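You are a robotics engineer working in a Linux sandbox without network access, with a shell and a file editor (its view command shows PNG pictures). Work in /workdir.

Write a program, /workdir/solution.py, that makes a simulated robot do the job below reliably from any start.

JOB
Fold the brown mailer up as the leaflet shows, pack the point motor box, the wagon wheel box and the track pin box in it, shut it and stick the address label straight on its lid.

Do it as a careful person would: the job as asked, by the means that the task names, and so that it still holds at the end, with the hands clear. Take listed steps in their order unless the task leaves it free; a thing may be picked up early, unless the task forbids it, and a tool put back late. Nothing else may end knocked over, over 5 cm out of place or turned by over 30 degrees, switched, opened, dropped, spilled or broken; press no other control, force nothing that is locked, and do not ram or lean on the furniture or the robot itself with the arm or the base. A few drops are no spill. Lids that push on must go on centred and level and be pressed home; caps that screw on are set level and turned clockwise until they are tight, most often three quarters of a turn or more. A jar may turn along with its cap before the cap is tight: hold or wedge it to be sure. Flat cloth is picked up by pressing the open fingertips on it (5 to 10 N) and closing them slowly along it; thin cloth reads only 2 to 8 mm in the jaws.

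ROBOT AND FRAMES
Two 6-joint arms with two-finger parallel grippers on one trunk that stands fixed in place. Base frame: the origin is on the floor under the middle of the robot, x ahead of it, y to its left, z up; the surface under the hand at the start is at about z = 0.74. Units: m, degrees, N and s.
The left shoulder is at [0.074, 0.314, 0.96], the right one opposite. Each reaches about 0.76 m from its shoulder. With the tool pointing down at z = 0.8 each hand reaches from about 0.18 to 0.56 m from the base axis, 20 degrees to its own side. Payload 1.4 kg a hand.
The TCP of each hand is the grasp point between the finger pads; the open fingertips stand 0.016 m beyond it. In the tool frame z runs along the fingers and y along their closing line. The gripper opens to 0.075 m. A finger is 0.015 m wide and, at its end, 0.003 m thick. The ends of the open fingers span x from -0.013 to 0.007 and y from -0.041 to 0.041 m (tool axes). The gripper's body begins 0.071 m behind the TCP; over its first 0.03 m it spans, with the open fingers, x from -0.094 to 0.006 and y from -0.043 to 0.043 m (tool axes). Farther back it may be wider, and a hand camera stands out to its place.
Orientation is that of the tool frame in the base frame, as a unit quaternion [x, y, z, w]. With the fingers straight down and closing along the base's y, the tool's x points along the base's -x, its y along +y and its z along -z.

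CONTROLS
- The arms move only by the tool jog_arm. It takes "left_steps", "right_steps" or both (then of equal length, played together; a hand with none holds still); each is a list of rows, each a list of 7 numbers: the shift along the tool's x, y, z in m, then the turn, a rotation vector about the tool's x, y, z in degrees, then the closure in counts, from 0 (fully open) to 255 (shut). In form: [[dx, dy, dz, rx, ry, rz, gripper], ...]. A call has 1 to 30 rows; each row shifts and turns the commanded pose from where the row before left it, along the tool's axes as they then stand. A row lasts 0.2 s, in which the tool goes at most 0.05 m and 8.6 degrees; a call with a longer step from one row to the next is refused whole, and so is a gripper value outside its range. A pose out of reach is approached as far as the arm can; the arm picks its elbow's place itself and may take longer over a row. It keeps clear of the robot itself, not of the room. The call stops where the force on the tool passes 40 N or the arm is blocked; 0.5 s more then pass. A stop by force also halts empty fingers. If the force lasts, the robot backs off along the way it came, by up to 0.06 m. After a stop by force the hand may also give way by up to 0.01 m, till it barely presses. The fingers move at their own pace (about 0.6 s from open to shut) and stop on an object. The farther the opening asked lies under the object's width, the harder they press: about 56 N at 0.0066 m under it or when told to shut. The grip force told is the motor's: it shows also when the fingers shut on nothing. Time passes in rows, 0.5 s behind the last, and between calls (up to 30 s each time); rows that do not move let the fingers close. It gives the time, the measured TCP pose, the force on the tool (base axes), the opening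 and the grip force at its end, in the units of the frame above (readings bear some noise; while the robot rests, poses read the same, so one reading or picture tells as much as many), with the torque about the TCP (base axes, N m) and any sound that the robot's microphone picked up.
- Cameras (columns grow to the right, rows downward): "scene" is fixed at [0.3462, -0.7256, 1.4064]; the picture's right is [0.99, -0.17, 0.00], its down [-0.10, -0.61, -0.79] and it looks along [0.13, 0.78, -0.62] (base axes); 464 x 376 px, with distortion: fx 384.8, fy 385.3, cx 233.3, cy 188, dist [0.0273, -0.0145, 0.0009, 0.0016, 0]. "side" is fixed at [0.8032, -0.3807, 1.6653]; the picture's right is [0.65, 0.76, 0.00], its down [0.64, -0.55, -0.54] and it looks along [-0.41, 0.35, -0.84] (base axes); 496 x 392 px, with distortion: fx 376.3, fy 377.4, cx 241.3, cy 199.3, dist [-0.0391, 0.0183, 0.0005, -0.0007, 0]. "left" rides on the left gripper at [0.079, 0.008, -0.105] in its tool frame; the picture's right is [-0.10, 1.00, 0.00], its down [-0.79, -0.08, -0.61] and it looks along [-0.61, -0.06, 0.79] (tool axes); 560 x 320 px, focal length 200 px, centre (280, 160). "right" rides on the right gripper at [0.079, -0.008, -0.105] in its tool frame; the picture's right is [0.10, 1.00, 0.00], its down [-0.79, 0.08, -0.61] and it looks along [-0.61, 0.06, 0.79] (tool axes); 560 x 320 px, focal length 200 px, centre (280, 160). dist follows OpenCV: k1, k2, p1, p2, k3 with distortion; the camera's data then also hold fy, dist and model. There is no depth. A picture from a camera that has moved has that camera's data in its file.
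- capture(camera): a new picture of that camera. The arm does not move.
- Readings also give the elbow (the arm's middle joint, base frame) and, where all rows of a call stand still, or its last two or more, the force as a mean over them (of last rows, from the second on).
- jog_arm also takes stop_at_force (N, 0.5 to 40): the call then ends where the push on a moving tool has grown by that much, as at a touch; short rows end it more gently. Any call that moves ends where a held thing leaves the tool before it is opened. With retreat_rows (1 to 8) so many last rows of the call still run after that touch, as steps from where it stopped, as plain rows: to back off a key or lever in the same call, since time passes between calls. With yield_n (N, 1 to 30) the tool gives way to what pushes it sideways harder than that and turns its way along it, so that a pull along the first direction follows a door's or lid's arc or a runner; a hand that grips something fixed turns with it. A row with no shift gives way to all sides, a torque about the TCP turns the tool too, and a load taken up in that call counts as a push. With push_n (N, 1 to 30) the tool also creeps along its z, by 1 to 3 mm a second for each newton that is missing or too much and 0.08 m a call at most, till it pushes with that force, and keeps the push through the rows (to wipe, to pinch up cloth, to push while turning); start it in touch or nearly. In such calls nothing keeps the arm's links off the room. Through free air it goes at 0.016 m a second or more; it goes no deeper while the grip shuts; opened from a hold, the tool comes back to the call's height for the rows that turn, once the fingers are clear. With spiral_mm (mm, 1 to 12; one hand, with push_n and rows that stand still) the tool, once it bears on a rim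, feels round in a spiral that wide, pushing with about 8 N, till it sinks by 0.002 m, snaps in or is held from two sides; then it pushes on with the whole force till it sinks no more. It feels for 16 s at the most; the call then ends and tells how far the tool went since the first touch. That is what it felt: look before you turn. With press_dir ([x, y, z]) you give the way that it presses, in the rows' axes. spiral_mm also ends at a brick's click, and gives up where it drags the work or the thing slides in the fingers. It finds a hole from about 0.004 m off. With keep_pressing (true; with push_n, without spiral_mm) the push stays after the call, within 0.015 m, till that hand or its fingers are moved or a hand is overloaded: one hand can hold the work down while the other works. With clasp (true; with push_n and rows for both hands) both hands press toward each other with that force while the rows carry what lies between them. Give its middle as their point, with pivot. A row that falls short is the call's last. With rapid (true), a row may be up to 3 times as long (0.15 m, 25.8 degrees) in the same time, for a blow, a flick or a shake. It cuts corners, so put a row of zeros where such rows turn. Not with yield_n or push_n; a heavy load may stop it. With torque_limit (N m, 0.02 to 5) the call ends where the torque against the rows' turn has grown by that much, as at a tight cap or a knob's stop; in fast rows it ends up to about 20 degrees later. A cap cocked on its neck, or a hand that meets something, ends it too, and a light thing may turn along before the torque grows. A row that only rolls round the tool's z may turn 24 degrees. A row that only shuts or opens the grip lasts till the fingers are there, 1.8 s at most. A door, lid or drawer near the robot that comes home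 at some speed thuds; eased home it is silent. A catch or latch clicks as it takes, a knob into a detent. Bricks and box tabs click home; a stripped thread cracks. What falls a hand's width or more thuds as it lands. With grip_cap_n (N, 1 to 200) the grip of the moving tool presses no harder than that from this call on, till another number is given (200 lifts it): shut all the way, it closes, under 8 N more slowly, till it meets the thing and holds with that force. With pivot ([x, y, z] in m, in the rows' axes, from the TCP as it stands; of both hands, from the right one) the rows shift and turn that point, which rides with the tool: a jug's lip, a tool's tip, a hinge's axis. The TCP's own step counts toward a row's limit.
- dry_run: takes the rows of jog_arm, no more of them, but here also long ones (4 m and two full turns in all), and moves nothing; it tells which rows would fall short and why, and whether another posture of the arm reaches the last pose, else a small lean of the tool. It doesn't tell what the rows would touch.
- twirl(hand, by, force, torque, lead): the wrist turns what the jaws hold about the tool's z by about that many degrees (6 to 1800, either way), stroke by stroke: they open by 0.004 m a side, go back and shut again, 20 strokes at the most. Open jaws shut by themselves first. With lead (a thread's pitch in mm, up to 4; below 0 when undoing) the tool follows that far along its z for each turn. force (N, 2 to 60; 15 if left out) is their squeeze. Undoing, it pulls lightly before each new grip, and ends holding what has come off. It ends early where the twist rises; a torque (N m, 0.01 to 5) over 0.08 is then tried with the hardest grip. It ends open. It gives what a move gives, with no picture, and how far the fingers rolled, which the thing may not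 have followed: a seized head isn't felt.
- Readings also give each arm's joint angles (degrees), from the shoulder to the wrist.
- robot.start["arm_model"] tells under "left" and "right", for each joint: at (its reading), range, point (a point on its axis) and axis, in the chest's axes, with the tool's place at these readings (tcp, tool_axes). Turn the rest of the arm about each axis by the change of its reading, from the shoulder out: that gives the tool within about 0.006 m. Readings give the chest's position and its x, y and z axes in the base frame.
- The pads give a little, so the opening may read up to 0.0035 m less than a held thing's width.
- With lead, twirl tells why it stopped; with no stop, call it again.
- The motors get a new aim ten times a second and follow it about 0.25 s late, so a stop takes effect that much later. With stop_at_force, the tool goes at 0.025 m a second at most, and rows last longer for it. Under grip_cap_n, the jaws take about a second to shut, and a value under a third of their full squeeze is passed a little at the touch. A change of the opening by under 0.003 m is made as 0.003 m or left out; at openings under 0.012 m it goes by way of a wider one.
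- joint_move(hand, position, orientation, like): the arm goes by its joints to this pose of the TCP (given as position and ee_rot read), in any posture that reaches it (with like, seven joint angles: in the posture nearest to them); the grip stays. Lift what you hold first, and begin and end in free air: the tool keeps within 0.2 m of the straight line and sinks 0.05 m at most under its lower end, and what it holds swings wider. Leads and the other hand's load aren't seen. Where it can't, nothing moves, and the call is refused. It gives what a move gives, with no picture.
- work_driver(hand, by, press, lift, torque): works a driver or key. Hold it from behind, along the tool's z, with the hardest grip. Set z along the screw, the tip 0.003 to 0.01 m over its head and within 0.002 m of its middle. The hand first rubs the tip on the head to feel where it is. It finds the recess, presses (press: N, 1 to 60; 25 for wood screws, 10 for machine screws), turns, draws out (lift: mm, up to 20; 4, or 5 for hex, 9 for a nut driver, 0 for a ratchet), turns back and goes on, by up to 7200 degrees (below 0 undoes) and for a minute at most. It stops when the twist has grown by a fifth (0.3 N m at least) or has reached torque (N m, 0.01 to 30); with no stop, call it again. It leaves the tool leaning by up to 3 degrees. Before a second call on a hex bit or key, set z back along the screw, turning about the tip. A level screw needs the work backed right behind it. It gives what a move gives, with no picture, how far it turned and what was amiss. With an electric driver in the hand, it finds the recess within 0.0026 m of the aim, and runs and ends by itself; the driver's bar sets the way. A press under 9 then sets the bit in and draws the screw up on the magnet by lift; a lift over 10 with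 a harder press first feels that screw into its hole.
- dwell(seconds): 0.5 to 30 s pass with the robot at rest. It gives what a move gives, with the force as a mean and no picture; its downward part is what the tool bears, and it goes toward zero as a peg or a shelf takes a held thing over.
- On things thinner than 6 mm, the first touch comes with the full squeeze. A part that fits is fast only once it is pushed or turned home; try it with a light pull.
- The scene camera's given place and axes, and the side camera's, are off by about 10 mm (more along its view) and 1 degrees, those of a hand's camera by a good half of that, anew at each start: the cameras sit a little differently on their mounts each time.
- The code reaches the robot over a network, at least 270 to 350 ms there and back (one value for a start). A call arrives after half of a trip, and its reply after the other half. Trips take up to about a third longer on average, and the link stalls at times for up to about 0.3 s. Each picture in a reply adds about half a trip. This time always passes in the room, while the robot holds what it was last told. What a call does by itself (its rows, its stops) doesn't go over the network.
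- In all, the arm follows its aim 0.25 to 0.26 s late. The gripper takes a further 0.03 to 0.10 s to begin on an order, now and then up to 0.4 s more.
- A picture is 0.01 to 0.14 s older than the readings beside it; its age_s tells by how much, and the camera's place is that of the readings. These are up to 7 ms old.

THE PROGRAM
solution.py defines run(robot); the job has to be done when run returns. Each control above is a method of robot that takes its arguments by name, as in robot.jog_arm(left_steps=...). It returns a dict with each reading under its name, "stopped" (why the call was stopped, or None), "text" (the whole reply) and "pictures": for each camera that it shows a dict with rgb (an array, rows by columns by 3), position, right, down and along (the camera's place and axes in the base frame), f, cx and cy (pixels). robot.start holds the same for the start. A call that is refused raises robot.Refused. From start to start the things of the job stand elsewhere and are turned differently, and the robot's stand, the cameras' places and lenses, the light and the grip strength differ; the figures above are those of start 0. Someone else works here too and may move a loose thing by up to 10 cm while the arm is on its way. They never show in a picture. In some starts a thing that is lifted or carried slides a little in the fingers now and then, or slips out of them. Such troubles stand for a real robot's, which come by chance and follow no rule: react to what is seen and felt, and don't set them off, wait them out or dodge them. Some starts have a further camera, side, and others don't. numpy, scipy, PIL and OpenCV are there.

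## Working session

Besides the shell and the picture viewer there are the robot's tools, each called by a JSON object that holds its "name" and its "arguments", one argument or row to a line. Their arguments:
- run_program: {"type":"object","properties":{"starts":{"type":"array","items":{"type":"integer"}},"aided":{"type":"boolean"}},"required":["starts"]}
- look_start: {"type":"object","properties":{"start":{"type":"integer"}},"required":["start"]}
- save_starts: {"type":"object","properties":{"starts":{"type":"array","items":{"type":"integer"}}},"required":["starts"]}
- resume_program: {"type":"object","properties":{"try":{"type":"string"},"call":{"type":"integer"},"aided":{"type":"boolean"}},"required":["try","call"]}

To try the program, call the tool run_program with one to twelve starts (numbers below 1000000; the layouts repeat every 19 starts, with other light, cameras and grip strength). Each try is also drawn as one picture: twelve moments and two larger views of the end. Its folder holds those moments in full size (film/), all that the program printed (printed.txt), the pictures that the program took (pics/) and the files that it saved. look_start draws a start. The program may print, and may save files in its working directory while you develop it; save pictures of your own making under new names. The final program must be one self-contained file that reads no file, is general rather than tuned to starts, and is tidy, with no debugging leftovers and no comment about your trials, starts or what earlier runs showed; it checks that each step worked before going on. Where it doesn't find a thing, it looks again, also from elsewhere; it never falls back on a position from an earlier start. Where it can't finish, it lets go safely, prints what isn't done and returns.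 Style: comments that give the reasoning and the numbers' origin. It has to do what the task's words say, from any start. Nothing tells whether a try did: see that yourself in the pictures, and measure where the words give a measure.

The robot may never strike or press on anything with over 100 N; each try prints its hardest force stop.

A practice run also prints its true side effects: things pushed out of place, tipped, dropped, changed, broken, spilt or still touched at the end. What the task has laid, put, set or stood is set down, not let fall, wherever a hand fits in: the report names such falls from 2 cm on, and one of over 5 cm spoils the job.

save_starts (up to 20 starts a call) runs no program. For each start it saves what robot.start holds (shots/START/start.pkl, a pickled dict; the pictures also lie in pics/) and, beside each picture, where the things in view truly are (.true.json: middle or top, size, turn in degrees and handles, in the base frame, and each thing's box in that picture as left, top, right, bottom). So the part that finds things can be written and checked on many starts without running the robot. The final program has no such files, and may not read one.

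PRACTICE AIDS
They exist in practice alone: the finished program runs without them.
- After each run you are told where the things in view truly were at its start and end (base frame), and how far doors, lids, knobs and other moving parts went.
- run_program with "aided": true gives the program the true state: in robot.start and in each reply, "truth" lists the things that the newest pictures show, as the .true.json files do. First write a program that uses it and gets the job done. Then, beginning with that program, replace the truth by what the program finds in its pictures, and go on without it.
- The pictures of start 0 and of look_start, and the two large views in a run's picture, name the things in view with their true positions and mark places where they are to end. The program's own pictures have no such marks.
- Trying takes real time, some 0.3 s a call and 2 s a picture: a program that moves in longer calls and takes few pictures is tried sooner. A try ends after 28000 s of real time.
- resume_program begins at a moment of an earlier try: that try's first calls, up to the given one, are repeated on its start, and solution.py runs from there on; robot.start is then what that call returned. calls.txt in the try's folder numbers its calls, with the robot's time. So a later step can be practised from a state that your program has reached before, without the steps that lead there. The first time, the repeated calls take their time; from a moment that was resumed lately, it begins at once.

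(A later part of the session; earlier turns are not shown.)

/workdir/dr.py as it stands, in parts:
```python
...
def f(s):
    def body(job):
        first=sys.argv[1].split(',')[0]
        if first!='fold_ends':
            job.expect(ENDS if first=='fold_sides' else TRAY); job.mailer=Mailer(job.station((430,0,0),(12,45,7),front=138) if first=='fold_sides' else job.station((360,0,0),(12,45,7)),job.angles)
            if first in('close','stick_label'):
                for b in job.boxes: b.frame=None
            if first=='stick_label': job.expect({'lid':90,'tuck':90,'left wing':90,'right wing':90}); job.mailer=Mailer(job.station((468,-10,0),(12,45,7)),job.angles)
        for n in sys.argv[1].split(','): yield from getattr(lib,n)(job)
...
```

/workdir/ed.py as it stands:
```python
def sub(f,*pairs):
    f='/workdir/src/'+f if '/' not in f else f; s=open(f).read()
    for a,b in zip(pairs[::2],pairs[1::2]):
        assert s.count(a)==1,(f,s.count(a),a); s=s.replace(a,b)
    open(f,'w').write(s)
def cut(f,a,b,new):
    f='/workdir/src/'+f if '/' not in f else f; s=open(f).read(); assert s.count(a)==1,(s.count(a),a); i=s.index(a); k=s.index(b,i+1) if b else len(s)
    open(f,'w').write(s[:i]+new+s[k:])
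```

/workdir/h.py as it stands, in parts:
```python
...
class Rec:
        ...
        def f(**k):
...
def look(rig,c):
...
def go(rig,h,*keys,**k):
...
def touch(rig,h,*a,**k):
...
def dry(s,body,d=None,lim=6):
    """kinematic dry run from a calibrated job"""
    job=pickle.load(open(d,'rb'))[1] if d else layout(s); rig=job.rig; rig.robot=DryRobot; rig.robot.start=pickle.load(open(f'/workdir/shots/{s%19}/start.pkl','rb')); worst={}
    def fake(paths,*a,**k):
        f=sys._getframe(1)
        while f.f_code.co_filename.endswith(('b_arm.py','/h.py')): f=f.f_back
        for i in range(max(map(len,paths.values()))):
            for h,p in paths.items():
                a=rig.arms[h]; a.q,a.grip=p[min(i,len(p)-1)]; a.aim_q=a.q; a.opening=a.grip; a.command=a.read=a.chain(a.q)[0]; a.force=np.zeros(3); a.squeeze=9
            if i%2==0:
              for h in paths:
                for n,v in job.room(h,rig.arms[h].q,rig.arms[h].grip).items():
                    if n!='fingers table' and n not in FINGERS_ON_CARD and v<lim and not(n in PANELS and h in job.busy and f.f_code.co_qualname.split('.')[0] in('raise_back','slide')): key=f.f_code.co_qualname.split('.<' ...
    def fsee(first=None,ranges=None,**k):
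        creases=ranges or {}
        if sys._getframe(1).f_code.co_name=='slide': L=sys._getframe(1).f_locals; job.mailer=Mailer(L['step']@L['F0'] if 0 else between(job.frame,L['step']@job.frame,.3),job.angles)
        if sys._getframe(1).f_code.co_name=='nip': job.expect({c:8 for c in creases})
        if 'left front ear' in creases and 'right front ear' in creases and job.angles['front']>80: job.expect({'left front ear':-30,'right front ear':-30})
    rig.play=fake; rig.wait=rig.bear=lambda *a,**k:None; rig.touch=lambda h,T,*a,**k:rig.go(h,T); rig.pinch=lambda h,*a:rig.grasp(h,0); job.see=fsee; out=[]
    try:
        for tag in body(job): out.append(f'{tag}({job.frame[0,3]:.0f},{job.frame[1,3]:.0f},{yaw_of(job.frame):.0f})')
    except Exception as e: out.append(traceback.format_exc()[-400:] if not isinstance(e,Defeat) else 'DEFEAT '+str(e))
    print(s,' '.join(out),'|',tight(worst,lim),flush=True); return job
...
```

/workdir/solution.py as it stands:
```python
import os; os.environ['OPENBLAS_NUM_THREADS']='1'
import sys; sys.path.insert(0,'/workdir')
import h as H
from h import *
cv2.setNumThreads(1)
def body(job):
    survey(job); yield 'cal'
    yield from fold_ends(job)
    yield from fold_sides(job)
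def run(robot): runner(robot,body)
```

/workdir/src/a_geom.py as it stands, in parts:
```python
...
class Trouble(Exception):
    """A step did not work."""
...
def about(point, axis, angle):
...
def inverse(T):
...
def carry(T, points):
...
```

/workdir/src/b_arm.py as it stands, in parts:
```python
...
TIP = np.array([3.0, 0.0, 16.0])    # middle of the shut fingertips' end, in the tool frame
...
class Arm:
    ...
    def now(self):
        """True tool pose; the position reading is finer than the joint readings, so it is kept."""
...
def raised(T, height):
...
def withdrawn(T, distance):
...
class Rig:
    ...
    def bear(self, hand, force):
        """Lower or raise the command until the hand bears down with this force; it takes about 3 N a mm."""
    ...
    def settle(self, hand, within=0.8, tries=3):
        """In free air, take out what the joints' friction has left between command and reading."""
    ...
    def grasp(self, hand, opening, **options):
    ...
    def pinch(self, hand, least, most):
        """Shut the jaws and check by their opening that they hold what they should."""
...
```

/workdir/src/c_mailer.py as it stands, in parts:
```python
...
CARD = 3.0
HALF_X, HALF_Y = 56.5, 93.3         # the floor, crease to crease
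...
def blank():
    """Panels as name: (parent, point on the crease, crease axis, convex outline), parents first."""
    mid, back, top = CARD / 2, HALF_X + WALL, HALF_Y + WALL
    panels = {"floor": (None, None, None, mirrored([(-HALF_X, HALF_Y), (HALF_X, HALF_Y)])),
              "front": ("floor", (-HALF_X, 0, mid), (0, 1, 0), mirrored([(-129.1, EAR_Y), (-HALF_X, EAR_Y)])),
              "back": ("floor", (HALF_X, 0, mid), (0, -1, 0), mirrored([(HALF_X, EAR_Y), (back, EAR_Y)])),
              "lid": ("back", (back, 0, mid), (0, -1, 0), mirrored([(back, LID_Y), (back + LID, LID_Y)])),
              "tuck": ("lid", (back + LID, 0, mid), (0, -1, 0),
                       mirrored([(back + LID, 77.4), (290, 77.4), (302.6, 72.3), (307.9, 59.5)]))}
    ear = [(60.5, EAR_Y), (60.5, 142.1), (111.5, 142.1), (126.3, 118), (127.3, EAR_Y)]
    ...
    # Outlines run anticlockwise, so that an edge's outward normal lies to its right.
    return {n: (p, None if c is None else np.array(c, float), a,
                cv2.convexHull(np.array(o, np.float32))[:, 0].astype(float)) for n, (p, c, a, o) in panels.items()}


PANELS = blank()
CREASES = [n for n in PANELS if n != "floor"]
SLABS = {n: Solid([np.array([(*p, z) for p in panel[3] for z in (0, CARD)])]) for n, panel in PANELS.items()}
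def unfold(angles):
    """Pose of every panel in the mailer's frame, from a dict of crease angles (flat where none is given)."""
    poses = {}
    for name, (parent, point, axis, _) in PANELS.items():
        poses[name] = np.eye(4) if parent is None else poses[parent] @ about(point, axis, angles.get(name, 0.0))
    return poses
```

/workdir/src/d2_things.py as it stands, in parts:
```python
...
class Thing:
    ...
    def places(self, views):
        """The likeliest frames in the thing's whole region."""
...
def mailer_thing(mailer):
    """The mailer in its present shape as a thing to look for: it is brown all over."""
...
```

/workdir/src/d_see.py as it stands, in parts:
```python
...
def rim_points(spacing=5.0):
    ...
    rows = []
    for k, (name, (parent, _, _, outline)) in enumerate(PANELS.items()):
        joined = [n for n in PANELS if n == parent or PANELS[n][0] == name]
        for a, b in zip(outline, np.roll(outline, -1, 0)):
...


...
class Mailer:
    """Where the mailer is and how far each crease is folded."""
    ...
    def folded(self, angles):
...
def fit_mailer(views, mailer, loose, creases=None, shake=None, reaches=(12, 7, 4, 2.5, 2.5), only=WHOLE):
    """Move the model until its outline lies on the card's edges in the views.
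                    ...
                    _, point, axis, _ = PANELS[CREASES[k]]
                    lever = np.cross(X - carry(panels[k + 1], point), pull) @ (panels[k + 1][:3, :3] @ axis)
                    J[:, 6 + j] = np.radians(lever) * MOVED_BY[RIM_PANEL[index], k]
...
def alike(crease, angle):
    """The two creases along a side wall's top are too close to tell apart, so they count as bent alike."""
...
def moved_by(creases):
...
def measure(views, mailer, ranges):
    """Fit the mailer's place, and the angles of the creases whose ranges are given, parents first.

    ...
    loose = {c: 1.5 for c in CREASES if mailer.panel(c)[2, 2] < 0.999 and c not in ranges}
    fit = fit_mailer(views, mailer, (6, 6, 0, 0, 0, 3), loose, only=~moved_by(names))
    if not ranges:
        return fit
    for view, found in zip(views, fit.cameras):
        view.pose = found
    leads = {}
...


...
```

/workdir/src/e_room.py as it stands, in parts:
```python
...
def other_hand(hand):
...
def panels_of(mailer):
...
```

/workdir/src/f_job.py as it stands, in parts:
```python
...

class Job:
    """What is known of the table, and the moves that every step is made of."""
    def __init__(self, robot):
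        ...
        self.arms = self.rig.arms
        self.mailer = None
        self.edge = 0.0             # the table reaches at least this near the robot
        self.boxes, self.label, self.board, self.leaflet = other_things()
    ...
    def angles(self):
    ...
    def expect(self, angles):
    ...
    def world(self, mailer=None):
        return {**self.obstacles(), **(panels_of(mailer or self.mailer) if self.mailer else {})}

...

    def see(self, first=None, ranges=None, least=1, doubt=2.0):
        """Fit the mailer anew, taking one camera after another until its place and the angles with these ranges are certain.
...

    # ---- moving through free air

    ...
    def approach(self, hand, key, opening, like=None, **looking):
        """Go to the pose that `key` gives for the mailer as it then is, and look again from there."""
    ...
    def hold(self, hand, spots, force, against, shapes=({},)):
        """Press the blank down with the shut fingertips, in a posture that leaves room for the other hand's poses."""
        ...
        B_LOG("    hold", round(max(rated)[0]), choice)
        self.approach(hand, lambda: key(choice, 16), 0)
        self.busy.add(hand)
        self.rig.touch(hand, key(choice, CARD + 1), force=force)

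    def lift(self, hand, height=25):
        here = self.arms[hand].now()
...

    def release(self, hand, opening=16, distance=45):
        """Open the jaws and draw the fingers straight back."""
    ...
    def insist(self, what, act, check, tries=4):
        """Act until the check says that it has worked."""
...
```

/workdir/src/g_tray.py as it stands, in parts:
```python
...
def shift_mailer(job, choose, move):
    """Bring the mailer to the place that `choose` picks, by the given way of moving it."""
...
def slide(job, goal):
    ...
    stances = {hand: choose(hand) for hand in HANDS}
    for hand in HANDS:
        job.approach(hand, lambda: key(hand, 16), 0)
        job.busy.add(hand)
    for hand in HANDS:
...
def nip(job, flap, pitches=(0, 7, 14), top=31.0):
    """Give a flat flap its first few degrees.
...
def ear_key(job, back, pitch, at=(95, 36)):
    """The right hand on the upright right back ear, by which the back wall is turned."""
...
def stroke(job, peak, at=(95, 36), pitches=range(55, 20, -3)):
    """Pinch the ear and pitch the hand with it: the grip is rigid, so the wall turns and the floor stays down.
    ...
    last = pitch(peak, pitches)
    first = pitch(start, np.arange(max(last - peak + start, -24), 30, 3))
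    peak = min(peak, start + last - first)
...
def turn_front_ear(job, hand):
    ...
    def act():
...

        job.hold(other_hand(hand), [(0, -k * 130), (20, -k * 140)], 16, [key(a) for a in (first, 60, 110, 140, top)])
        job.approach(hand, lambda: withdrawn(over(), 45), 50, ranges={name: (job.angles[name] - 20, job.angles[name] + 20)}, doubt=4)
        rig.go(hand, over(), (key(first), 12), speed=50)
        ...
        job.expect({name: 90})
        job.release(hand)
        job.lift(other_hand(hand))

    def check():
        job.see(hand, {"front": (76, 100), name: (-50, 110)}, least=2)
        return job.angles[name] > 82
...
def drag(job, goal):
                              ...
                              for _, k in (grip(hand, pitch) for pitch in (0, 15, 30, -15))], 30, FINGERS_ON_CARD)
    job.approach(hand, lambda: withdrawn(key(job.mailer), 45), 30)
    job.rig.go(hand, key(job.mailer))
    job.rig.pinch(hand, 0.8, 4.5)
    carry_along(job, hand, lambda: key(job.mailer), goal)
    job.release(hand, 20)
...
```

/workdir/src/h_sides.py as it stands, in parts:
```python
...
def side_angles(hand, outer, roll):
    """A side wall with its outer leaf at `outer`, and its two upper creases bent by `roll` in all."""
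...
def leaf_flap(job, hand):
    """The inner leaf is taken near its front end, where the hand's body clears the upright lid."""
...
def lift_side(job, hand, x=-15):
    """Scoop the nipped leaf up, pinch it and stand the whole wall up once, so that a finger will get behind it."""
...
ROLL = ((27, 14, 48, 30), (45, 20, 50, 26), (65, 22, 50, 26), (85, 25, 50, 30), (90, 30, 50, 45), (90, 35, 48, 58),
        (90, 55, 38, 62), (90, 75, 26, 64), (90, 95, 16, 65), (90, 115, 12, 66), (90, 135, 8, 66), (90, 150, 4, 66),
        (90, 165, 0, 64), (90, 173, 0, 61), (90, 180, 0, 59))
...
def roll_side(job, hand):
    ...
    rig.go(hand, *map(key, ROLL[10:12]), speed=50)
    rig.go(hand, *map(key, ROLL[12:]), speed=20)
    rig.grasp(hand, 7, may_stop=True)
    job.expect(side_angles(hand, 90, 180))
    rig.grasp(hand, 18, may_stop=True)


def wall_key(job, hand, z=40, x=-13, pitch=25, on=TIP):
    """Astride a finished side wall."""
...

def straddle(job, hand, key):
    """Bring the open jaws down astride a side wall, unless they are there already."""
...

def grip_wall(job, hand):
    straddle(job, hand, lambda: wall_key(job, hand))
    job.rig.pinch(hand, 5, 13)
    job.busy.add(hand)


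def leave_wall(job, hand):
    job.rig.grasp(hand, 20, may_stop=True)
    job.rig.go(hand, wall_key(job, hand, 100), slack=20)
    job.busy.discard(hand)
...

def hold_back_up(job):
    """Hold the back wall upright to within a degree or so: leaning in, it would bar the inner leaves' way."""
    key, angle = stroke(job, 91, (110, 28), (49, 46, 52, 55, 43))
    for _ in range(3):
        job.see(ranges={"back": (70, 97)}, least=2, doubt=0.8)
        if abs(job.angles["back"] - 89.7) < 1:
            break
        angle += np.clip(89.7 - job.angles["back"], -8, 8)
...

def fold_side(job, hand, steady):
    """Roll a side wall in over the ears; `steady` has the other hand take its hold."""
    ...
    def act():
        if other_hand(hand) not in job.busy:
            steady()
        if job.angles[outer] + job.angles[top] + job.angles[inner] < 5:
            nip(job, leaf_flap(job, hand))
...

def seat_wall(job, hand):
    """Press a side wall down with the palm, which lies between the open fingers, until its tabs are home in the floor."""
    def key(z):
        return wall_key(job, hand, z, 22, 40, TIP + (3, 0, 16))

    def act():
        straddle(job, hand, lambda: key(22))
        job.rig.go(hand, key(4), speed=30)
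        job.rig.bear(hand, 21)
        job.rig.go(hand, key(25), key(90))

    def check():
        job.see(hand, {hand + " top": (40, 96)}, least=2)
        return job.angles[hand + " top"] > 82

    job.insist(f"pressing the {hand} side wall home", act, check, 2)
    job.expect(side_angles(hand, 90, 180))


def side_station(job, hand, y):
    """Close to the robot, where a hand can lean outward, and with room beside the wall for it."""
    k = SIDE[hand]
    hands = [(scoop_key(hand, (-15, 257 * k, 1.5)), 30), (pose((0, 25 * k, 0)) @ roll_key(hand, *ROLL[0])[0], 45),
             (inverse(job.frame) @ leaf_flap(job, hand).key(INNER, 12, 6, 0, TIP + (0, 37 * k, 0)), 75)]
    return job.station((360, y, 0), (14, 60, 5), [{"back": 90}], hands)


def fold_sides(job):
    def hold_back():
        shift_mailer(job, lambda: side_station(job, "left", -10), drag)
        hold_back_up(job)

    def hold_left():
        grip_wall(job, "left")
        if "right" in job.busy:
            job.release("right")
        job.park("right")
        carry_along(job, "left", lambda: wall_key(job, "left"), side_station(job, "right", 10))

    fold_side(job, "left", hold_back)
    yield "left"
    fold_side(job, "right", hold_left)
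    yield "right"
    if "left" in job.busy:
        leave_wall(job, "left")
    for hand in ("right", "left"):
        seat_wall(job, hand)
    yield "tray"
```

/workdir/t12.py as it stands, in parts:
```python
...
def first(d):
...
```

```bash
cd /workdir; sed -n 250,330p ops.py; for r in 056 057 058 059 060; do echo "#### $r"; sed -n '/^def body/,$p' runs/${r}_start0/solution.py | cut -c1-260 | head -14; done; tail -22 runs/060_start0/log.txt | cut -c1-170
```

```text
def pack(s,name,size,c,yaw,y,push=None,pitch=34,zg=2.5,zd=-1.5,base=3):
    rig=s.rig; h='left'; L,Wd,H=size; off=(pitch-34)*1.5-1
    G=fork((off,0,zg),0,pitch,0,CORNER); B=level(c[0],c[1],yaw,746)
    s.travel(h,pose((0,0,50))@B@G,min(75,Wd+22)); rig.settle(h); rig.go(h,B@G); rig.settle(h); rig.grasp(h,Wd-6); s.st('grip',h)
    rig.arms[h].load=(Solid([block((-L/2,L/2),(-Wd/2,Wd/2),(0,H))]),inverse(G)); rig.go(h,pose((0,0,60))@B@G); P=lambda z:s.F@level(6,y,0,base+1.2+z)@G
    s.travel(h,P(95-base)); rig.arms[h].load=None; s.st('over',h); s.sync(); rig.go(h,P(88-base)); rig.settle(h); rig.go(h,P(10)); rig.settle(h); rig.go(h,P(zd),speed=30); s.st('down',h); rig.grasp(h,Wd+4)
    Q=lambda y,z:s.F@fork((5,y,7+z),0,34,0,CORNER)
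    if push: rig.go(h,P(24),(P(24),0),Q(push[0],24),Q(push[0],0)); rig.go(h,(Q(push[1],0),push[2]),speed=30); rig.settle(h); s.st('pushed',h); rig.go(h,(Q(push[1]+4*(push[2]==0),0),0),Q(push[1]+4*(push[2]==0),85))
    else: rig.grasp(h,Wd+12); rig.go(h,P(88-base))
    s.st('packed',h)
    if not s.dry: s.b.p('    ',name,carry(inverse(s.F),np.array(s.b.T[name]['centre'])*1000),s.b.T[name]['yaw'])
Ops.pack=pack
def wings(s,top=44,pre=62,**kw):
    rig=s.rig; kw={'g':33,'u':62,'v':43,**kw}; K=lambda h,phi,a:s.wing_key(h,phi,a,**kw)
    for h in HANDS:
        s.travel(h,K(h,0,0)@pose((0,0,-45)),30); rig.settle(h); rig.go(h,K(h,0,0))
    rig.play({h:[(rig.arms[h].aim_q,0)] for h in HANDS}); s.st('gripped','left')
    def run(way):
        P={h:[] for h in HANDS}
        for h in HANDS:
            q=rig.arms[h].aim_q
            for x in way: q=rig.arms[h].solve(K(h,*x),q)[0]; P[h].append((q,0))
        rig.play(P); s.expect(lid=way[-1][0],left_wing=way[-1][1],right_wing=way[-1][1])
    run([(p,0) for p in np.linspace(0,pre,13)[1:]]); s.st('pre','left',cams=HANDS)
    run([(p,0) for p in np.linspace(pre,10,11)[1:]]); s.st('pre','left',cams=HANDS)
    run([(10,a) for a in np.linspace(0,90.5,20)[1:]]); s.st('wings','left',cams=HANDS)
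    run([(p,90.5) for p in np.linspace(10,28,6)[1:]]); s.st('lid28','left',cams=HANDS)
    run([(p,np.interp(p,(28,top),(90.5,90))) for p in np.linspace(28,top,7)[1:]]); s.st('lid46','left',cams=HANDS+('side',),keep=('side',))
    rig.play({h:[(rig.arms[h].aim_q,24)] for h in HANDS}); s.st('open','left',cams=HANDS)
    s.both(*[[K(h,top,90)@pose((0,0,-45))] for h in HANDS],speed=80); s.expect(lid=31,left_wing=87,right_wing=87); s.st('free','left',cams=HANDS+('side',),keep=('side',))
Ops.wings=wings
def move(s,h,goal):
    rig=s.rig; s.travel(h,s.wall_key(h,z=100,pitch=30),24); rig.settle(h); rig.go(h,s.wall_key(h,pitch=30)); rig.grasp(h,0); s.F=goal
    rig.go(h,s.wall_key(h,pitch=30),speed=60); rig.settle(h); rig.grasp(h,22); rig.go(h,s.wall_key(h,z=100,pitch=30)); s.st('moved',h); s.sync()
Ops.move=move
def tuck_bend(s,h='left',t1=98,beta=90):
    rig=s.rig; K=lambda phi,t:s.tuck_key(h,phi,t,beta,1,v=44,y=62); phi=s.A['lid']; t0=s.A['tuck']; a=rig.arms[h]; k=SIDE[h]
    g=other_hand(h); U=s.F@unfold({'back':90,'lid':phi+1})['lid']; R=s.F[:3,:3]@turn((k*30,0,0))@turn((0,0,90*k))@np.diag([-1.,1,-1])
    S=lambda z:pose(carry(U,(129.7+30,-k*35,z))+UP*1.2-R@(8,2*k,16),R)
    s.travel(g,S(-20),0); rig.settle(g); rig.go(g,S(0),speed=40); rig.settle(g); s.st('stop',g)
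    T=K(phi,t0+14); T[:3,3]=K(phi,t0)[:3,3]
    q=a.solve(T@pose((0,0,-40)),[10*k,50,110,-50,90-80*k,110*k])[0]
    way=route(a,q,40,s.world(),Posture(rig.arms[other_hand(h)])); rig.play({h:rig.thin(a,[(p,40) for p in way])}); rig.settle(h)
    rig.go(h,T,(K(phi+2,t0+14),10),speed=60,slack=20); rig.grasp(h,0); s.st('grip',h,keep=(h,))
    def leg(way):
        rig.go(h,*[K(*x) for x in way],speed=70,slack=20); s.expect(lid=way[-1][0],tuck=way[-1][1])
    leg([(41,27),(41,40),(41,55),(41,70)]); s.st('70',h,cams=(h,'side')); leg([(41,84),(41,t1)]); s.st('bent',h,cams=(h,'side'),keep=(h,'side'))
    leg([(41,84),(41,70),(41,54)]); rig.grasp(h,25); rig.go(h,K(41,54)@pose((0,0,-40)),slack=20); rig.go(g,S(-25)); s.expect(lid=39); s.park(g); s.st('free',h,cams=(h,'side'))
def vee_key(s,h,phi,t,v=48,d=36,y=20,lean=None,w=None,keep='A',tilt=25):
    U=unfold({'back':90,'lid':phi,'tuck':t}); k=SIDE[h]
    A=carry(U['tuck'],(239.7+v,y,0))+UP*1.2; B=carry(U['lid'],(239.7-d,y,0))+UP*1.2; n=U['lid'][:3,2]
    lean=max(0,np.degrees(np.arctan2(*(B-A)[[2,0]]))) if lean is None else lean
    w=np.clip((B-A)@n/(n@(cosd(lean),0,sind(lean))),0 if t>70 else 58,75) if w is None else w
    R=turn((0,-lean,0))@turn((-k*tilt,0,0))@turn((0,0,-90*k))@np.diag([-1.,1,-1])
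    return s.F@pose(A-R@(8,-k*w/2,16) if keep=='A' else B-R@(8,k*w/2,16),R),w
Ops.vee_key=vee_key; Ops.tuck_bend=tuck_bend
def shut(s,h='left'):
    rig=s.rig; K=lambda *a,**k:s.vee_key(h,*a,**k); p0=s.A['lid']; g=other_hand(h); k=SIDE[h]; a=rig.arms[h]; F0=s.F
    R=F0[:3,:3]@turn((0,10,0))@turn((k*52,0,0))@turn((0,0,90*k))@np.diag([-1.,1,-1]); ON=np.array([8,0,16.])
    S=lambda x,z=64:pose(carry(F0,(58+2.5+x,-k*22,z))-R@ON,R)
    s.travel(g,S(10,90),0); rig.settle(g); rig.go(g,S(10),S(0),speed=50); rig.settle(g); s.st('stop',g,ON)
    def leg(way,tag,f,keep=()):
        keys=[(s.W(h,K(*x)[0],(f*n/len(way)*.3+f*.7,0,-1.5)),K(*x)[1]) for n,x in enumerate(way,1)]
        P={h:rig.plan(h,keys,50),g:rig.plan(g,[s.W(g,S(0),(-.6*f,0,0))],20)}; s.expect(lid=way[-1][0],tuck=way[-1][1]); rig.play(P)
        for _ in range(2):
            x=carry(inverse(F0)@rig.arms[g].now(),ON)[0]-60.5; s.F=F0@pose((x,0,0)); miss=(K(*way[-1])[0]@pose(TIP)-a.now()@pose(TIP))[:3,3]
            s.b.p('    x',x,miss)
            if np.linalg.norm(miss)<1.5: break
            rig.go(h,pose(miss)@a.true(a.aim_q),speed=30)
        s.st(tag,h,cams=(h,'side'),keep=keep)
    s.travel(h,*K(p0,s.A['tuck']-15)); rig.settle(h)
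    leg([(41,52),(42,66),(43,80)],'80',1.5,keep=(h,)); leg([(44,95),(45,108)],'108',2); leg([(46,120)],'120',2,keep=(h,)); leg([(52,119),(56,118),(60,116)],'in',2,keep=(h,'side'))
    rig.play({h:rig.plan(h,[K(61,115,lean=28,w=58,keep='B'),K(63,115,lean=12,w=75,keep='B')],50),g:rig.plan(g,[S(10)],20)}); s.expect(tuck=105); rig.go(g,S(15)@pose((0,0,-70)),slack=30); s.park(g); s.st("off",h)
    rig.go(h,*[K(p,90,lean=np.interp(p,(63,90),(12,0)),w=75,keep='B') for p in (70,77,84,90)],speed=50); s.expect(lid=90,tuck=90); s.st('shut',h,cams=(h,'side'),keep=(h,))
    rig.go(h,K(93,90,lean=0,w=75,keep='B'),speed=30); s.st('pressed',h)
    rig.go(h,pose((0,0,50))@K(90,90,lean=0,w=75,keep='B')[0],speed=50); s.st('free',h,cams=(h,'side'),keep=(h,'side'))
Ops.shut=shut
def label_key(L,x,dive,cam,y=0,z=0,skew=0,on=TIP):
    R=turn((0,dive,0))@turn((0,0,skew))@np.array([(0,cam,0),(0,0,cam),(1,0,0)],float).T
    return L@pose(np.array((x,y,z))-R@on,R)
FEEDER=Solid([block((-14,102),(-60,60),(-75,0))])
#### 056
def body(b):
    o=b.resume('/workdir/runs/055_start0/ck_lifted.pkl'); s=Ops(b,o); rig=s.rig; F=s.F; h='left'; s.A['left outer']=40
    s.side_roll(h); b.check('squeeze',o); rig.grasp(h,7); s.st('squeeze',h); rig.grasp(h,40); s.st('open',h,keep=(h,))
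def run(robot): runner(body,robot,centre=(360,15,780),size=250,span=300)
if __name__=='__main__': body(Dry())
#### 057
def body(b):
    o=b.resume('/workdir/runs/055_start0/ck_lifted.pkl'); s=Ops(b,o); rig=s.rig; F=s.F; h='left'; s.A['left outer']=40
    s.side_roll(h); b.check('squeeze',o); rig.grasp(h,7); s.st('squeeze',h); rig.grasp(h,40); s.st('open',h,keep=(h,))
def run(robot): runner(body,robot,centre=(360,15,780),size=250,span=300)
if __name__=='__main__': body(Dry())
#### 058
def body(b):
    o=b.resume('/workdir/runs/057_start0/ck_squeeze.pkl'); s=Ops(b,o); rig=s.rig; s.A.update({'left outer':90,'left top':85,'left inner':95})
    s.st('a','left'); F=s.sync(); g='right'; h='left'
    rig.grasp(h,16); rig.go(h,s.wall_key(h)); rig.settle(h); rig.grasp(h,0); s.st('hold',h)
    rig.grasp(g,16); rig.go(g,rig.arms[g].now()@pose((0,0,-45)),slack=20); s.st('free',g); s.park(g)
    G=level(362,-15,0); rig.go(h,s.wall_key(h,G),speed=40); rig.settle(h); s.F=G; s.st('moved',h); F=s.sync(); b.check('left',o)
    s.nip(g,F@level(-38,-173.1,0,0),-1,71,top=26,pitch=13); F=s.sync()
    s.side_lift(g,pitch=24); F=s.sync(); b.check('lifted',o)
    s.side_roll(g); rig.grasp(g,7); s.st('squeeze',g); rig.grasp(g,30); s.st('open',g,cams=(g,'side','scene'),keep=('side','scene')); s.sync(); b.check('tray',o)
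def run(robot): runner(body,robot,centre=(380,-15,820),size=400,span=420,cols=2)
if __name__=='__main__': body(Dry())
#### 059
def body(b):
    o=b.resume('/workdir/runs/058_start0/ck_lifted.pkl'); s=Ops(b,o); rig=s.rig; g='right'; h='left'
    s.side_roll(g); rig.grasp(g,7); s.st('squeeze',g); rig.grasp(g,30); s.st('open',g,cams=(g,'side','scene'),keep=('side','scene')); s.sync(); b.check('tray',o)
def run(robot): runner(body,robot,centre=(380,-15,820),size=400,span=420,cols=2)
if __name__=='__main__': body(Dry())
#### 060
def body(b):
    o=b.resume('/workdir/runs/059_start0/ck_tray.pkl'); s=Ops(b,o); rig=s.rig; g='right'; h='left'
    K=lambda h,z:s.wall_key(h,z=z,X=22,pitch=40)@pose((0,0,-16))@pose((-3,0,0))
    rig.grasp(h,18); rig.go(h,s.wall_key(h,z=110),slack=20); s.park(h)
    for x in (g,h):
        if x==h: s.travel(h,K(h,90),18)
        rig.go(x,(K(x,25),18)); rig.settle(x)
        for z in (10,6,3,0,-3,-6):
            rig.go(x,K(x,z),speed=30); s.st(f'z{z}',x)
            if rig.arms[x].force[2]>20: break
        rig.go(x,K(x,25),K(x,90)); s.st('up',x,keep=(x,)); s.park(x)
    s.st('end',g,cams=('side','scene'),keep=('side','scene')); s.sync(); b.check('tray',o)
def run(robot): runner(body,robot,centre=(380,-15,820),size=400,span=420,cols=2)
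if __name__=='__main__': body(Dry())
[456] z10 [ 14.8 -89.6  25.2] [ 0.2 -1.   0.7] w18 RIwall=101 ROwall=90 RBear=90 RWtop=78 RFear=90 Bwall=90 Fwall=88 LIwall=98 LOwall=90 M=[365, -10, 741],1,t0
[458] z6 [ 14.2 -89.2  21.7] [0.4 0.  1.2] w18 RIwall=101 ROwall=90 RBear=90 RWtop=78 RFear=90 Bwall=90 Fwall=88 LIwall=98 LOwall=90 M=[365, -10, 741],1,t0
   NOTE 459 heard click, click
[460] z3 [ 14.  -89.1  19.3] [-0.1 -1.   4.3] w18 RIwall=99 ROwall=90 RBear=90 RWtop=81 RFear=90 Bwall=90 Fwall=89 LIwall=98 LOwall=90 M=[365, -10, 741],1,t0
[462] z0 [ 15.3 -87.5  19. ] [-4.  -1.7 12.3] w18 RIwall=96 ROwall=90 RBear=90 RWtop=84 RFear=90 Bwall=90 Fwall=89 LIwall=98 LOwall=90 M=[366, -10, 741],1,t0
[464] z-3 [ 17.5 -87.4  18.1] [-5.6 -1.5 16.1] w18 RIwall=91 ROwall=90 RBear=90 RWtop=89 RFear=90 Bwall=90 Fwall=89 LIwall=98 LOwall=90 M=[367, -9, 741],1,t0
[466] z-6 [ 21.1 -86.1  18.7] [-6.1 -3.3 20.3] w18 RIwall=91 ROwall=90 RBear=90 RWtop=89 RFear=90 Bwall=90 Fwall=89 LIwall=98 LOwall=90 M=[369, -8, 741],1,t0
[468] up [ 13.5 -91.7 105.3] [-0.7  0.2 -1.2] w18 RIwall=91 ROwall=90 RBear=90 RWtop=88 RFear=90 Bwall=90 Fwall=89 LWtop=81 M=[369, -8, 741],1,t0
[475] z10 [13.6 89.2 23.7] [ 0.2 -0.1  1.6] w18 RIwall=91 ROwall=90 RBear=90 Bwall=90 Fwall=89 LIwall=98 LOwall=90 LWtop=81 LFear=90 M=[369, -8, 741],1,t0
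[477] z6 [13.6 89.7 19.1] [-0.5  0.2  1.1] w18 RIwall=91 RBear=90 RFear=90 Bwall=90 Fwall=89 LIwall=98 LOwall=90 LWtop=81 LFear=90 M=[369, -8, 741],1,t0
[479] z3 [14.  88.8 18.1] [-1.   1.4  6.2] w18 RIwall=91 RBear=90 RFear=90 Bwall=90 Fwall=89 LIwall=98 LOwall=90 LWtop=81 LFear=90 M=[370, -9, 741],1,t0
[481] z0 [15.4 89.6 17.2] [-4.6  2.2 14. ] w18 RIwall=91 ROwall=90 RBear=90 Bwall=90 Fwall=89 LIwall=91 LOwall=90 LWtop=89 LFear=90 M=[370, -9, 741],1,t0
[483] z-3 [16.4 89.6 16.5] [-6.7  2.9 22.5] w18 RIwall=91 ROwall=90 RBear=90 Bwall=90 Fwall=89 LIwall=89 LOwall=90 LWtop=90 LFear=90 M=[370, -9, 741],0,t0
[485] up [ 11.8  89.3 101.8] [ 0.7 -0.2 -1.7] w18 RIwall=91 RWtop=88 Bwall=90 Fwall=89 LIwall=89 LOwall=90 LWtop=90 LFear=90 M=[370, -9, 741],1,t0
[488] end [ -39.  -366.5  211.8] [-0.6  0.8  0.2] w18 RIwall=91 ROwall=90 RWtop=88 RFear=90 LOwall=90 LWtop=90 LFear=90 M=[370, -9, 741],1,t0
CHECK tray 488
```

```bash
cd /workdir; cat > e1.py <<'EOF'
from ed import *
sub('c_mailer.py','''"""Panels as name: (parent, point on the crease, crease axis, convex outline), parents first."""''',
'''"""Panels as name: (parent, point on the crease, crease axis, convex outline), parents first.

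    Floor and back wall share a crease that always lies on the table, so both count their angle from the table.
    """''',
'"floor": (None, None, None, mirrored','"floor": (None, (HALF_X, 0, 0), (0, 1, 0), mirrored',
'"back": ("floor", (HALF_X, 0, mid)','"back": (None, (HALF_X, 0, mid)',
'(p, None if c is None else np.array(c, float), a,','(p, np.array(c, float), a,',
'CREASES = [n for n in PANELS if n != "floor"]','CREASES = list(PANELS)',
'''    poses = {}
    for name, (parent, point, axis, _) in PANELS.items():
        poses[name] = np.eye(4) if parent is None else poses[parent] @ about(point, axis, angles.get(name, 0.0))
''','''    poses = {}
    for name, (parent, point, axis, _) in PANELS.items():
        poses[name] = poses.get(parent, np.eye(4)) @ about(point, axis, angles.get(name, 0.0))
''')
sub('d_see.py','if n == parent or PANELS[n][0] == name]','if n == parent or PANELS[n][0] == name or {n, name} == {"floor", "back"}]',
'carry(panels[k + 1], point), pull) @ (panels[k + 1][:3, :3] @ axis)','carry(panels[k], point), pull) @ (panels[k][:3, :3] @ axis)',
'''    fit = fit_mailer(views, mailer, (6, 6, 0, 0, 0, 3), loose, only=~moved_by(names))
    if not ranges:
        return fit
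''','''    fit = fit_mailer(views, mailer, (6, 6, 0, 0, 0, 3), loose, only=~moved_by(names))
    fit.leads = {}
    if not ranges:
        return fit
''')
cut('f_job.py','    def see(self','    # ---- moving through','''    def lying(self, tipped):
        """With its front up and its back not yet, the blank may tip back until the lid lies on the table."""
        return self.mailer.folded({"floor": self.angles["back"] - SAG, "back": 0}) if tipped else self.mailer

    def see(self, first=None, ranges=None, least=1, doubt=2.0):
        """Fit the mailer anew, taking one camera after another until its place and the angles with these ranges are certain.

        What a hand's camera shows of that arm's error becomes its trim, so that hand and mailer
        agree where they are about to meet.
        """
        ranges, cameras = ranges or {}, self.cameras(first)

        def measured(tipped, frame):
            wanted = {name: span for name, span in ranges.items() if not (tipped and name == "back")}
            return measure(views, Mailer(frame, self.lying(tipped).angles), wanted)

        views = [self.rig.look(camera) for camera in cameras[:least - 1]]
        for camera in cameras[least - 1:]:
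            views.append(self.rig.look(camera))
            fit = measured(self.tipped, self.frame)
            if fit.met > 70 and fit.share > 0.6 and all(fit.doubt[c] < doubt and lead > 10 for c, lead in fit.leads.items()):
                break
        else:
            for tipped in (False, True)[:1 + (self.angles["front"] > 30 and 20 < self.angles["back"] < 50)]:
                if fit.share < 0.7 and tipped != self.tipped:
                    fit = max(fit, measured(tipped, self.frame), key=lambda f: f.score)
                if fit.share < 0.55:    # it has been pushed, or someone has moved it
                    shape = self.lying(tipped)
                    moved = max((fit_mailer(views, Mailer(frame, shape.angles), (12, 12, 0, 0, 0, 5), only=~moved_by(ranges))
                                 for frame in mailer_thing(shape).places(views)), key=lambda f: f.score, default=fit)
                    fit = max(fit, measured(tipped, moved.frame), key=lambda f: f.score)
            if fit.share < 0.4 or fit.met < 60:
                raise Trouble("the mailer is not to be seen in the shape expected")
        for view, found in zip(views, fit.cameras):
            if view.hand and view.hand not in self.busy:
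                self.arms[view.hand].trim = found @ inverse(view.pose) @ self.arms[view.hand].trim
        self.mailer = Mailer(fit.frame, {**self.angles, **{c: fit.angles[c] for name in fit.leads for c in alike(name, 0)}})
        self.tipped = fit.angles["floor"] > 10
        if self.tipped:
            self.expect({"back": fit.angles["floor"] + SAG})
        return fit

''')
sub('f_job.py','''class Job:''','''SAG = 5.5       # degrees by which the back wall stands steeper when the floor is flat than when the blank is tipped


class Job:''',
'''        self.mailer = None
''','''        self.mailer, self.tipped = None, False
''','panels_of(mailer or self.mailer)','panels_of(mailer or self.lying(self.tipped))',
'''        self.approach(hand, lambda: key(choice, 16), 0)
        self.busy.add(hand)
        self.rig.touch(hand, key(choice, CARD + 1), force=force)
''','''        self.approach(hand, lambda: key(choice, 16 + self.tipped * (HALF_X + 10 - choice[1][0]) * 0.75), 0)
        self.busy.add(hand)
        self.tipped = False
        self.rig.touch(hand, key(choice, CARD + 1), force=force)
''')
sub('g_tray.py','''        job.hold(other_hand(hand), [(0, -k * 130), (20, -k * 140)], 16, [key(a) for a in (first, 60, 110, 140, top)])
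''','''        if other_hand(hand) not in job.busy:
            job.hold(other_hand(hand), [(0, -k * 130), (20, -k * 140)], 16, [key(a) for a in (first, 60, 110, 140, top)])
''','''        job.release(hand)
        job.lift(other_hand(hand))

    def check():
        job.see(hand, {"front": (76''','''        job.release(hand)

    def check():
        job.see(hand, {"front": (76''',
'''    job.approach(hand, lambda: withdrawn(key(job.mailer), 45), 30)
    job.rig.go(hand, key(job.mailer))
    job.rig.pinch(hand, 0.8, 4.5)
''','''    job.lift(*job.busy)
    job.see()
    if job.tipped:
        job.hold(other_hand(hand), [(20, -SIDE[hand] * 140)], 10, [key(job.mailer)])
    job.approach(hand, lambda: withdrawn(key(job.mailer), 45), 30)
    job.rig.go(hand, key(job.mailer))
    job.rig.pinch(hand, 0.8, 4.5)
    job.lift(*job.busy)
''','''    for hand in HANDS:
        turn_front_ear(job, hand)
''','''    shift_mailer(job, lambda: side_station(job, "left", -10), drag)
    turn_front_ear(job, "left")
    job.lift("right")
    turn_front_ear(job, "right")    # the left hand stays, for now the blank would tip
''')
cut('f_job.py','    def lift(self','    def release','''    def lift(self, *hands):
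        for hand in hands:
            here = self.arms[hand].now()
            self.rig.go(hand, here, raised(here, 25), slack=30)
            self.busy.discard(hand)

''')
cut('h_sides.py','def hold_back_up','    for _ in range(3):','''def hold_back_up(job):
    """Hold the back wall upright to within a degree or so: leaning in, it would bar the inner leaves' way."""
    if "left" not in job.busy:
        job.hold("left", [(0, 130), (20, 140)], 10, [ear_key(job, job.angles["back"], 0), ear_key(job, 90, 49)])
    key, angle = stroke(job, 91, (110, 28), (49, 46, 52, 55, 43))
    job.lift("left")
''')
cut('h_sides.py','def fold_side(','def side_station','''def seat_wall(job, hand):
    """Press a side wall down until its tabs are home in the floor.

    The palm bears on the wall's top, while the nearly shut fingers keep the inner leaf over its slots.
    """
    rig = job.rig

    def key(z):
        return wall_key(job, hand, z, 22, 40, TIP + (3, 0, 16))

    rig.go(hand, key(16), speed=50)
    rig.settle(hand)
    rig.grasp(hand, 9)
    rig.go(hand, key(4), speed=30)
    rig.bear(hand, 21)
    job.expect(side_angles(hand, 90, 180))
    rig.go(hand, key(12), (key(14), 24), may_stop=True)
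    rig.go(hand, (key(25), 30), key(90), may_stop=True)


def fold_side(job, hand, steady):
    """Roll a side wall in over the ears; `steady` has the other hand take its hold."""
    outer, top, inner = side_angles(hand, 0, 0)

    def act():
        if other_hand(hand) not in job.busy:
            steady()
        if job.angles[outer] + job.angles[top] + job.angles[inner] < 5:
            nip(job, leaf_flap(job, hand))
        if job.angles[outer] < 28 and job.angles[top] + job.angles[inner] >= 5:
            lift_side(job, hand)
        if job.angles[outer] >= 28:
            roll_side(job, hand)
            seat_wall(job, hand)

    def check():
        """A wall whose tabs are not home springs open."""
        held = "right" in job.busy or hand == "right"
        job.see(hand, {**({} if held else {"back": (28, 94)}), outer: (0, 94), top: (0, 96)}, least=2)
        return job.angles[outer] > 84 and job.angles[top] > 82

    job.insist(f"rolling the {hand} side wall in", act, check)
    job.expect(side_angles(hand, 90, 180))


''')
sub('h_sides.py','''    rig.go(hand, *map(key, ROLL[12:]), speed=20)
    rig.grasp(hand, 7, may_stop=True)
    job.expect(side_angles(hand, 90, 180))
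    rig.grasp(hand, 18, may_stop=True)
''','''    rig.go(hand, *map(key, ROLL[12:]), speed=20)
    rig.grasp(hand, 7, may_stop=True)
    job.expect(side_angles(hand, 90, 180))
    rig.grasp(hand, 16, may_stop=True)
''','''    for hand in ("right", "left"):
        seat_wall(job, hand)
''','''''','''    yield "right"
''','')
cut('h_sides.py','def straddle','def leave_wall','''def grip_wall(job, hand):
    job.approach(hand, lambda: wall_key(job, hand, 95), 24)
    job.rig.go(hand, wall_key(job, hand))
    job.rig.settle(hand)
    job.rig.pinch(hand, 5, 13)
    job.busy.add(hand)


''')
EOF
python3 e1.py; sed -i "s/job.mailer=Mailer(job.station((430,0,0),(12,45,7),front=138) if first=='fold_sides'/job.mailer=Mailer(side_station(job,'left',-10) if first=='fold_sides'/" dr.py; sed -i "s/if n!='fingers table' and n not in FINGERS_ON_CARD and v<lim and/if n!='fingers table' and n not in FINGERS_ON_CARD and v<lim and not(f.f_code.co_name in('roll_side','seat_wall') and n.split()[-1] in('inner','top','outer')) and/" h.py;  timeout 570 python3 dr.py fold_ends,fold_sides 0 1 6 7 9 12 17 18 2>&1 | cut -c1-420
```

```text
  !! rolling the left side wall in: the left hand finds no free way to [323. 205. 772.]
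0 ears(345,0,0) back(430,-0,0) front(430,-0,0) twisted(360,-10,0) "right", options, 10, ("fingers right back ear", "fingers back", "fingers right outer"), 5, 0)
           ~~~~~~~~~~~~^^^^^^^^^^^^^^^^^^^^^^^^^^^^^^^^^^^^^^^^^^^^^^^^^^^^^^^^^^^^^^^^^^^^^^^^^^^^^^^^^^^^^^^^^^^^^^^
  File "/workdir/src/f_job.py", line 163, in feasible
    return max(rated, key=lambda r: r[0])[1]
           ~~~^^^^^^^^^^^^^^^^^^^^^^^^^^^
ValueError: max() iterable argument is empty
 | Job.lift:l:left wing=-16 Job.let_go:l:left wing=-16 hold_back_up:r:right wing=4 Job.let_go:r:right wing=4 Job.hold:r:right back ear=4 Job.lift:r:right back ear=4 hold_back_up:r:lid=4 Job.let_go:r:lid=4
  !! rolling the left side wall in: the left hand finds no free way to [328. 236. 772.]
1 ears(345,-0,0) back(427,22,0) front(427,22,0) twisted(360,20,-1) "right", options, 10, ("fingers right back ear", "fingers back", "fingers right outer"), 5, 0)
           ~~~~~~~~~~~~^^^^^^^^^^^^^^^^^^^^^^^^^^^^^^^^^^^^^^^^^^^^^^^^^^^^^^^^^^^^^^^^^^^^^^^^^^^^^^^^^^^^^^^^^^^^^^^
  File "/workdir/src/f_job.py", line 163, in feasible
    return max(rated, key=lambda r: r[0])[1]
           ~~~^^^^^^^^^^^^^^^^^^^^^^^^^^^
ValueError: max() iterable argument is empty
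 | Job.lift:l:left wing=-16 Job.let_go:l:left wing=-16 hold_back_up:r:right wing=4 Job.let_go:r:right wing=4 Job.hold:r:right back ear=4 Job.lift:r:right back ear=4 hold_back_up:r:lid=4 Job.let_go:r:lid=4 Job.lift:r:other arm=4
  !! rolling the left side wall in: the left hand finds no free way to [323. 235. 772.]
7 ears(345,20,0) back(430,56,0) front(430,56,0) twisted(360,20,0) "right", options, 10, ("fingers right back ear", "fingers back", "fingers right outer"), 5, 0)
           ~~~~~~~~~~~~^^^^^^^^^^^^^^^^^^^^^^^^^^^^^^^^^^^^^^^^^^^^^^^^^^^^^^^^^^^^^^^^^^^^^^^^^^^^^^^^^^^^^^^^^^^^^^^
  File "/workdir/src/f_job.py", line 163, in feasible
    return max(rated, key=lambda r: r[0])[1]
           ~~~^^^^^^^^^^^^^^^^^^^^^^^^^^^
ValueError: max() iterable argument is empty
 | Job.lift:l:left wing=-16 Job.let_go:l:left wing=-16 hold_back_up:r:right wing=4 Job.let_go:r:right wing=4 hold_back_up:r:lid=4 Job.let_go:r:lid=4
  !! rolling the left side wall in: the left hand finds no free way to [323. 145. 772.]
6 ears(309,-50,-0) back(430,-11,-0) front(430,-11,-0) twisted(360,-70,-0) "right", options, 10, ("fingers right back ear", "fingers back", "fingers right outer"), 5, 0)
           ~~~~~~~~~~~~^^^^^^^^^^^^^^^^^^^^^^^^^^^^^^^^^^^^^^^^^^^^^^^^^^^^^^^^^^^^^^^^^^^^^^^^^^^^^^^^^^^^^^^^^^^^^^^
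  File "/workdir/src/f_job.py", line 163, in feasible
    return max(rated, key=lambda r: r[0])[1]
           ~~~^^^^^^^^^^^^^^^^^^^^^^^^^^^
ValueError: max() iterable argument is empty
 | Job.lift:l:left wing=-16 Job.let_go:l:left wing=-16 hold_back_up:r:right wing=4 Job.let_go:r:right wing=4 Job.hold:l:left back ear=4 Job.lift:l:left back ear=4 hold_back_up:r:lid=4 Job.let_go:r:lid=4
  !! rolling the left side wall in: the left hand finds no free way to [323. 205. 772.]
12 ears(347,-1,-0) back(430,0,-0) front(430,0,-0) twisted(360,-10,-0) "right", options, 10, ("fingers right back ear", "fingers back", "fingers right outer"), 5, 0)
           ~~~~~~~~~~~~^^^^^^^^^^^^^^^^^^^^^^^^^^^^^^^^^^^^^^^^^^^^^^^^^^^^^^^^^^^^^^^^^^^^^^^^^^^^^^^^^^^^^^^^^^^^^^^
  File "/workdir/src/f_job.py", line 163, in feasible
    return max(rated, key=lambda r: r[0])[1]
           ~~~^^^^^^^^^^^^^^^^^^^^^^^^^^^
ValueError: max() iterable argument is empty
 | Job.lift:l:left wing=-16 Job.let_go:l:left wing=-16 hold_back_up:r:right wing=4 Job.let_go:r:right wing=4 Job.hold:r:right back ear=4 Job.lift:r:right back ear=4 hold_back_up:r:lid=4 Job.let_go:r:lid=4
  !! rolling the left side wall in: the left hand finds no free way to [323. 190. 772.]
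9 ears(345,0,0) back(424,-67,5) front(424,-67,5) twisted(360,-25,0) "right", options, 10, ("fingers right back ear", "fingers back", "fingers right outer"), 5, 0)
           ~~~~~~~~~~~~^^^^^^^^^^^^^^^^^^^^^^^^^^^^^^^^^^^^^^^^^^^^^^^^^^^^^^^^^^^^^^^^^^^^^^^^^^^^^^^^^^^^^^^^^^^^^^^
  File "/workdir/src/f_job.py", line 163, in feasible
    return max(rated, key=lambda r: r[0])[1]
           ~~~^^^^^^^^^^^^^^^^^^^^^^^^^^^
ValueError: max() iterable argument is empty
 | Job.lift:l:left wing=-16 Job.let_go:l:left wing=-16 hold_back_up:r:right wing=4 Job.let_go:r:right wing=4 Job.hold:l:left back ear=4 Job.lift:l:left back ear=4 hold_back_up:r:lid=4 Job.let_go:r:lid=4
  !! rolling the left side wall in: the left hand finds no free way to [323. 175. 772.]
17 ears(356,-22,1) back(445,-101,2) front(445,-101,2) twisted(360,-40,-0) "right", options, 10, ("fingers right back ear", "fingers back", "fingers right outer"), 5, 0)
           ~~~~~~~~~~~~^^^^^^^^^^^^^^^^^^^^^^^^^^^^^^^^^^^^^^^^^^^^^^^^^^^^^^^^^^^^^^^^^^^^^^^^^^^^^^^^^^^^^^^^^^^^^^^
  File "/workdir/src/f_job.py", line 163, in feasible
    return max(rated, key=lambda r: r[0])[1]
           ~~~^^^^^^^^^^^^^^^^^^^^^^^^^^^
ValueError: max() iterable argument is empty
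 | Job.lift:l:left wing=-16 Job.let_go:l:left wing=-16 hold_back_up:r:right wing=4 Job.let_go:r:right wing=4 hold_back_up:r:lid=4 Job.let_go:r:lid=4
  !! rolling the left side wall in: the left hand finds no free way to [323. 205. 772.]
18 ears(340,-10,0) back(430,11,0) front(430,11,0) twisted(360,-10,0) "right", options, 10, ("fingers right back ear", "fingers back", "fingers right outer"), 5, 0)
           ~~~~~~~~~~~~^^^^^^^^^^^^^^^^^^^^^^^^^^^^^^^^^^^^^^^^^^^^^^^^^^^^^^^^^^^^^^^^^^^^^^^^^^^^^^^^^^^^^^^^^^^^^^^
  File "/workdir/src/f_job.py", line 163, in feasible
    return max(rated, key=lambda r: r[0])[1]
           ~~~^^^^^^^^^^^^^^^^^^^^^^^^^^^
ValueError: max() iterable argument is empty
 | Job.lift:l:left wing=-16 Job.let_go:l:left wing=-16 hold_back_up:r:right wing=4 Job.let_go:r:right wing=4 Job.hold:r:right back ear=4 Job.lift:r:right back ear=4 hold_back_up:r:lid=4 Job.let_go:r:lid=4
```

```bash
cd /workdir; cat > e1.py <<'EOF'
from ed import *
sub('g_tray.py','''job.hold(other_hand(hand), [(0, -k * 130), (20, -k * 140)], 16, [key(a) for a in (first, 60, 110, 140, top)])''',
'''job.hold(other_hand(hand), [(0, -k * 130), (-15, -k * 150)], 16, [key(a) for a in (first, 60, 110, 140, top)],
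                     [{}, {"back": 90}])''','-24), 30, 3))','-24), last + 4, 3))')
sub('h_sides.py','''job.hold("left", [(0, 130), (20, 140)], 10, [ear_key(job, job.angles["back"], 0), ear_key(job, 90, 49)])''',
'''job.hold("left", [(0, 130), (-15, 150)], 10, [ear_key(job, job.angles["back"], 0), ear_key(job, 90, 49)], [{}, {"back": 90}])''')
sub('/workdir/h.py',"traceback.format_exc()[-400:] if","' '.join(traceback.format_exc().split())[-200:] if")
EOF
python3 e1.py; timeout 570 python3 dr.py fold_ends,fold_sides 0 1 6 7 9 17 2>&1 | cut -c1-330
```

```text
0 ears(345,0,0) back(430,-0,0) front(430,-0,0) twisted(360,-10,0) left(360,-10,0) tray(360,-10,0) | hold_back_up:r:right wing=4 Job.release:r:right wing=4 Job.hold:r:right back ear=4 Job.lift:r:right back ear=4 hold_back_up:r:lid=4 Job.release:r:lid=4
1 ears(345,-0,0) back(427,22,0) front(427,22,0) twisted(360,20,-1) left(360,20,-1) tray(360,130,0) | hold_back_up:r:right wing=4 Job.release:r:right wing=4 Job.hold:r:right back ear=4 Job.lift:r:right back ear=4 hold_back_up:r:lid=4 Job.release:r:lid=4 Job.lift:r:other arm=4
6 ears(309,-50,-0) back(430,-11,-0) front(430,-11,-0) twisted(360,-70,-0) left(360,-70,-0) tray(360,40,-0) | hold_back_up:r:right wing=4 Job.release:r:right wing=4 Job.hold:l:left back ear=4 Job.lift:l:left back ear=4 hold_back_up:r:lid=4 Job.release:r:lid=4
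7 ears(345,20,0) back(430,56,0) front(430,56,0) twisted(360,20,0) left(360,20,0) tray(356,145,0) | hold_back_up:r:right wing=4 Job.release:r:right wing=4 hold_back_up:r:lid=4 Job.release:r:lid=4 Job.travel:r:stand=4 Job.approach:r:stand=4 nip:r:stand=4 roll_side:r:stand=5 carry_along:l:stand=6 leave_wall:l:stand=6
17 ears(356,-22,1) back(445,-101,2) front(445,-101,2) twisted(360,-40,-0) left(360,-40,-0) tray(360,-40,-0) | hold_back_up:r:right wing=4 Job.release:r:right wing=4 hold_back_up:r:lid=4 Job.release:r:lid=4
9 ears(345,0,0) back(424,-67,5) front(424,-67,5) twisted(360,-25,0) left(360,-25,0) tray(360,-25,0) | hold_back_up:r:right wing=4 Job.release:r:right wing=4 Job.hold:l:left back ear=4 Job.lift:l:left back ear=4 hold_back_up:r:lid=4 Job.release:r:lid=4
```

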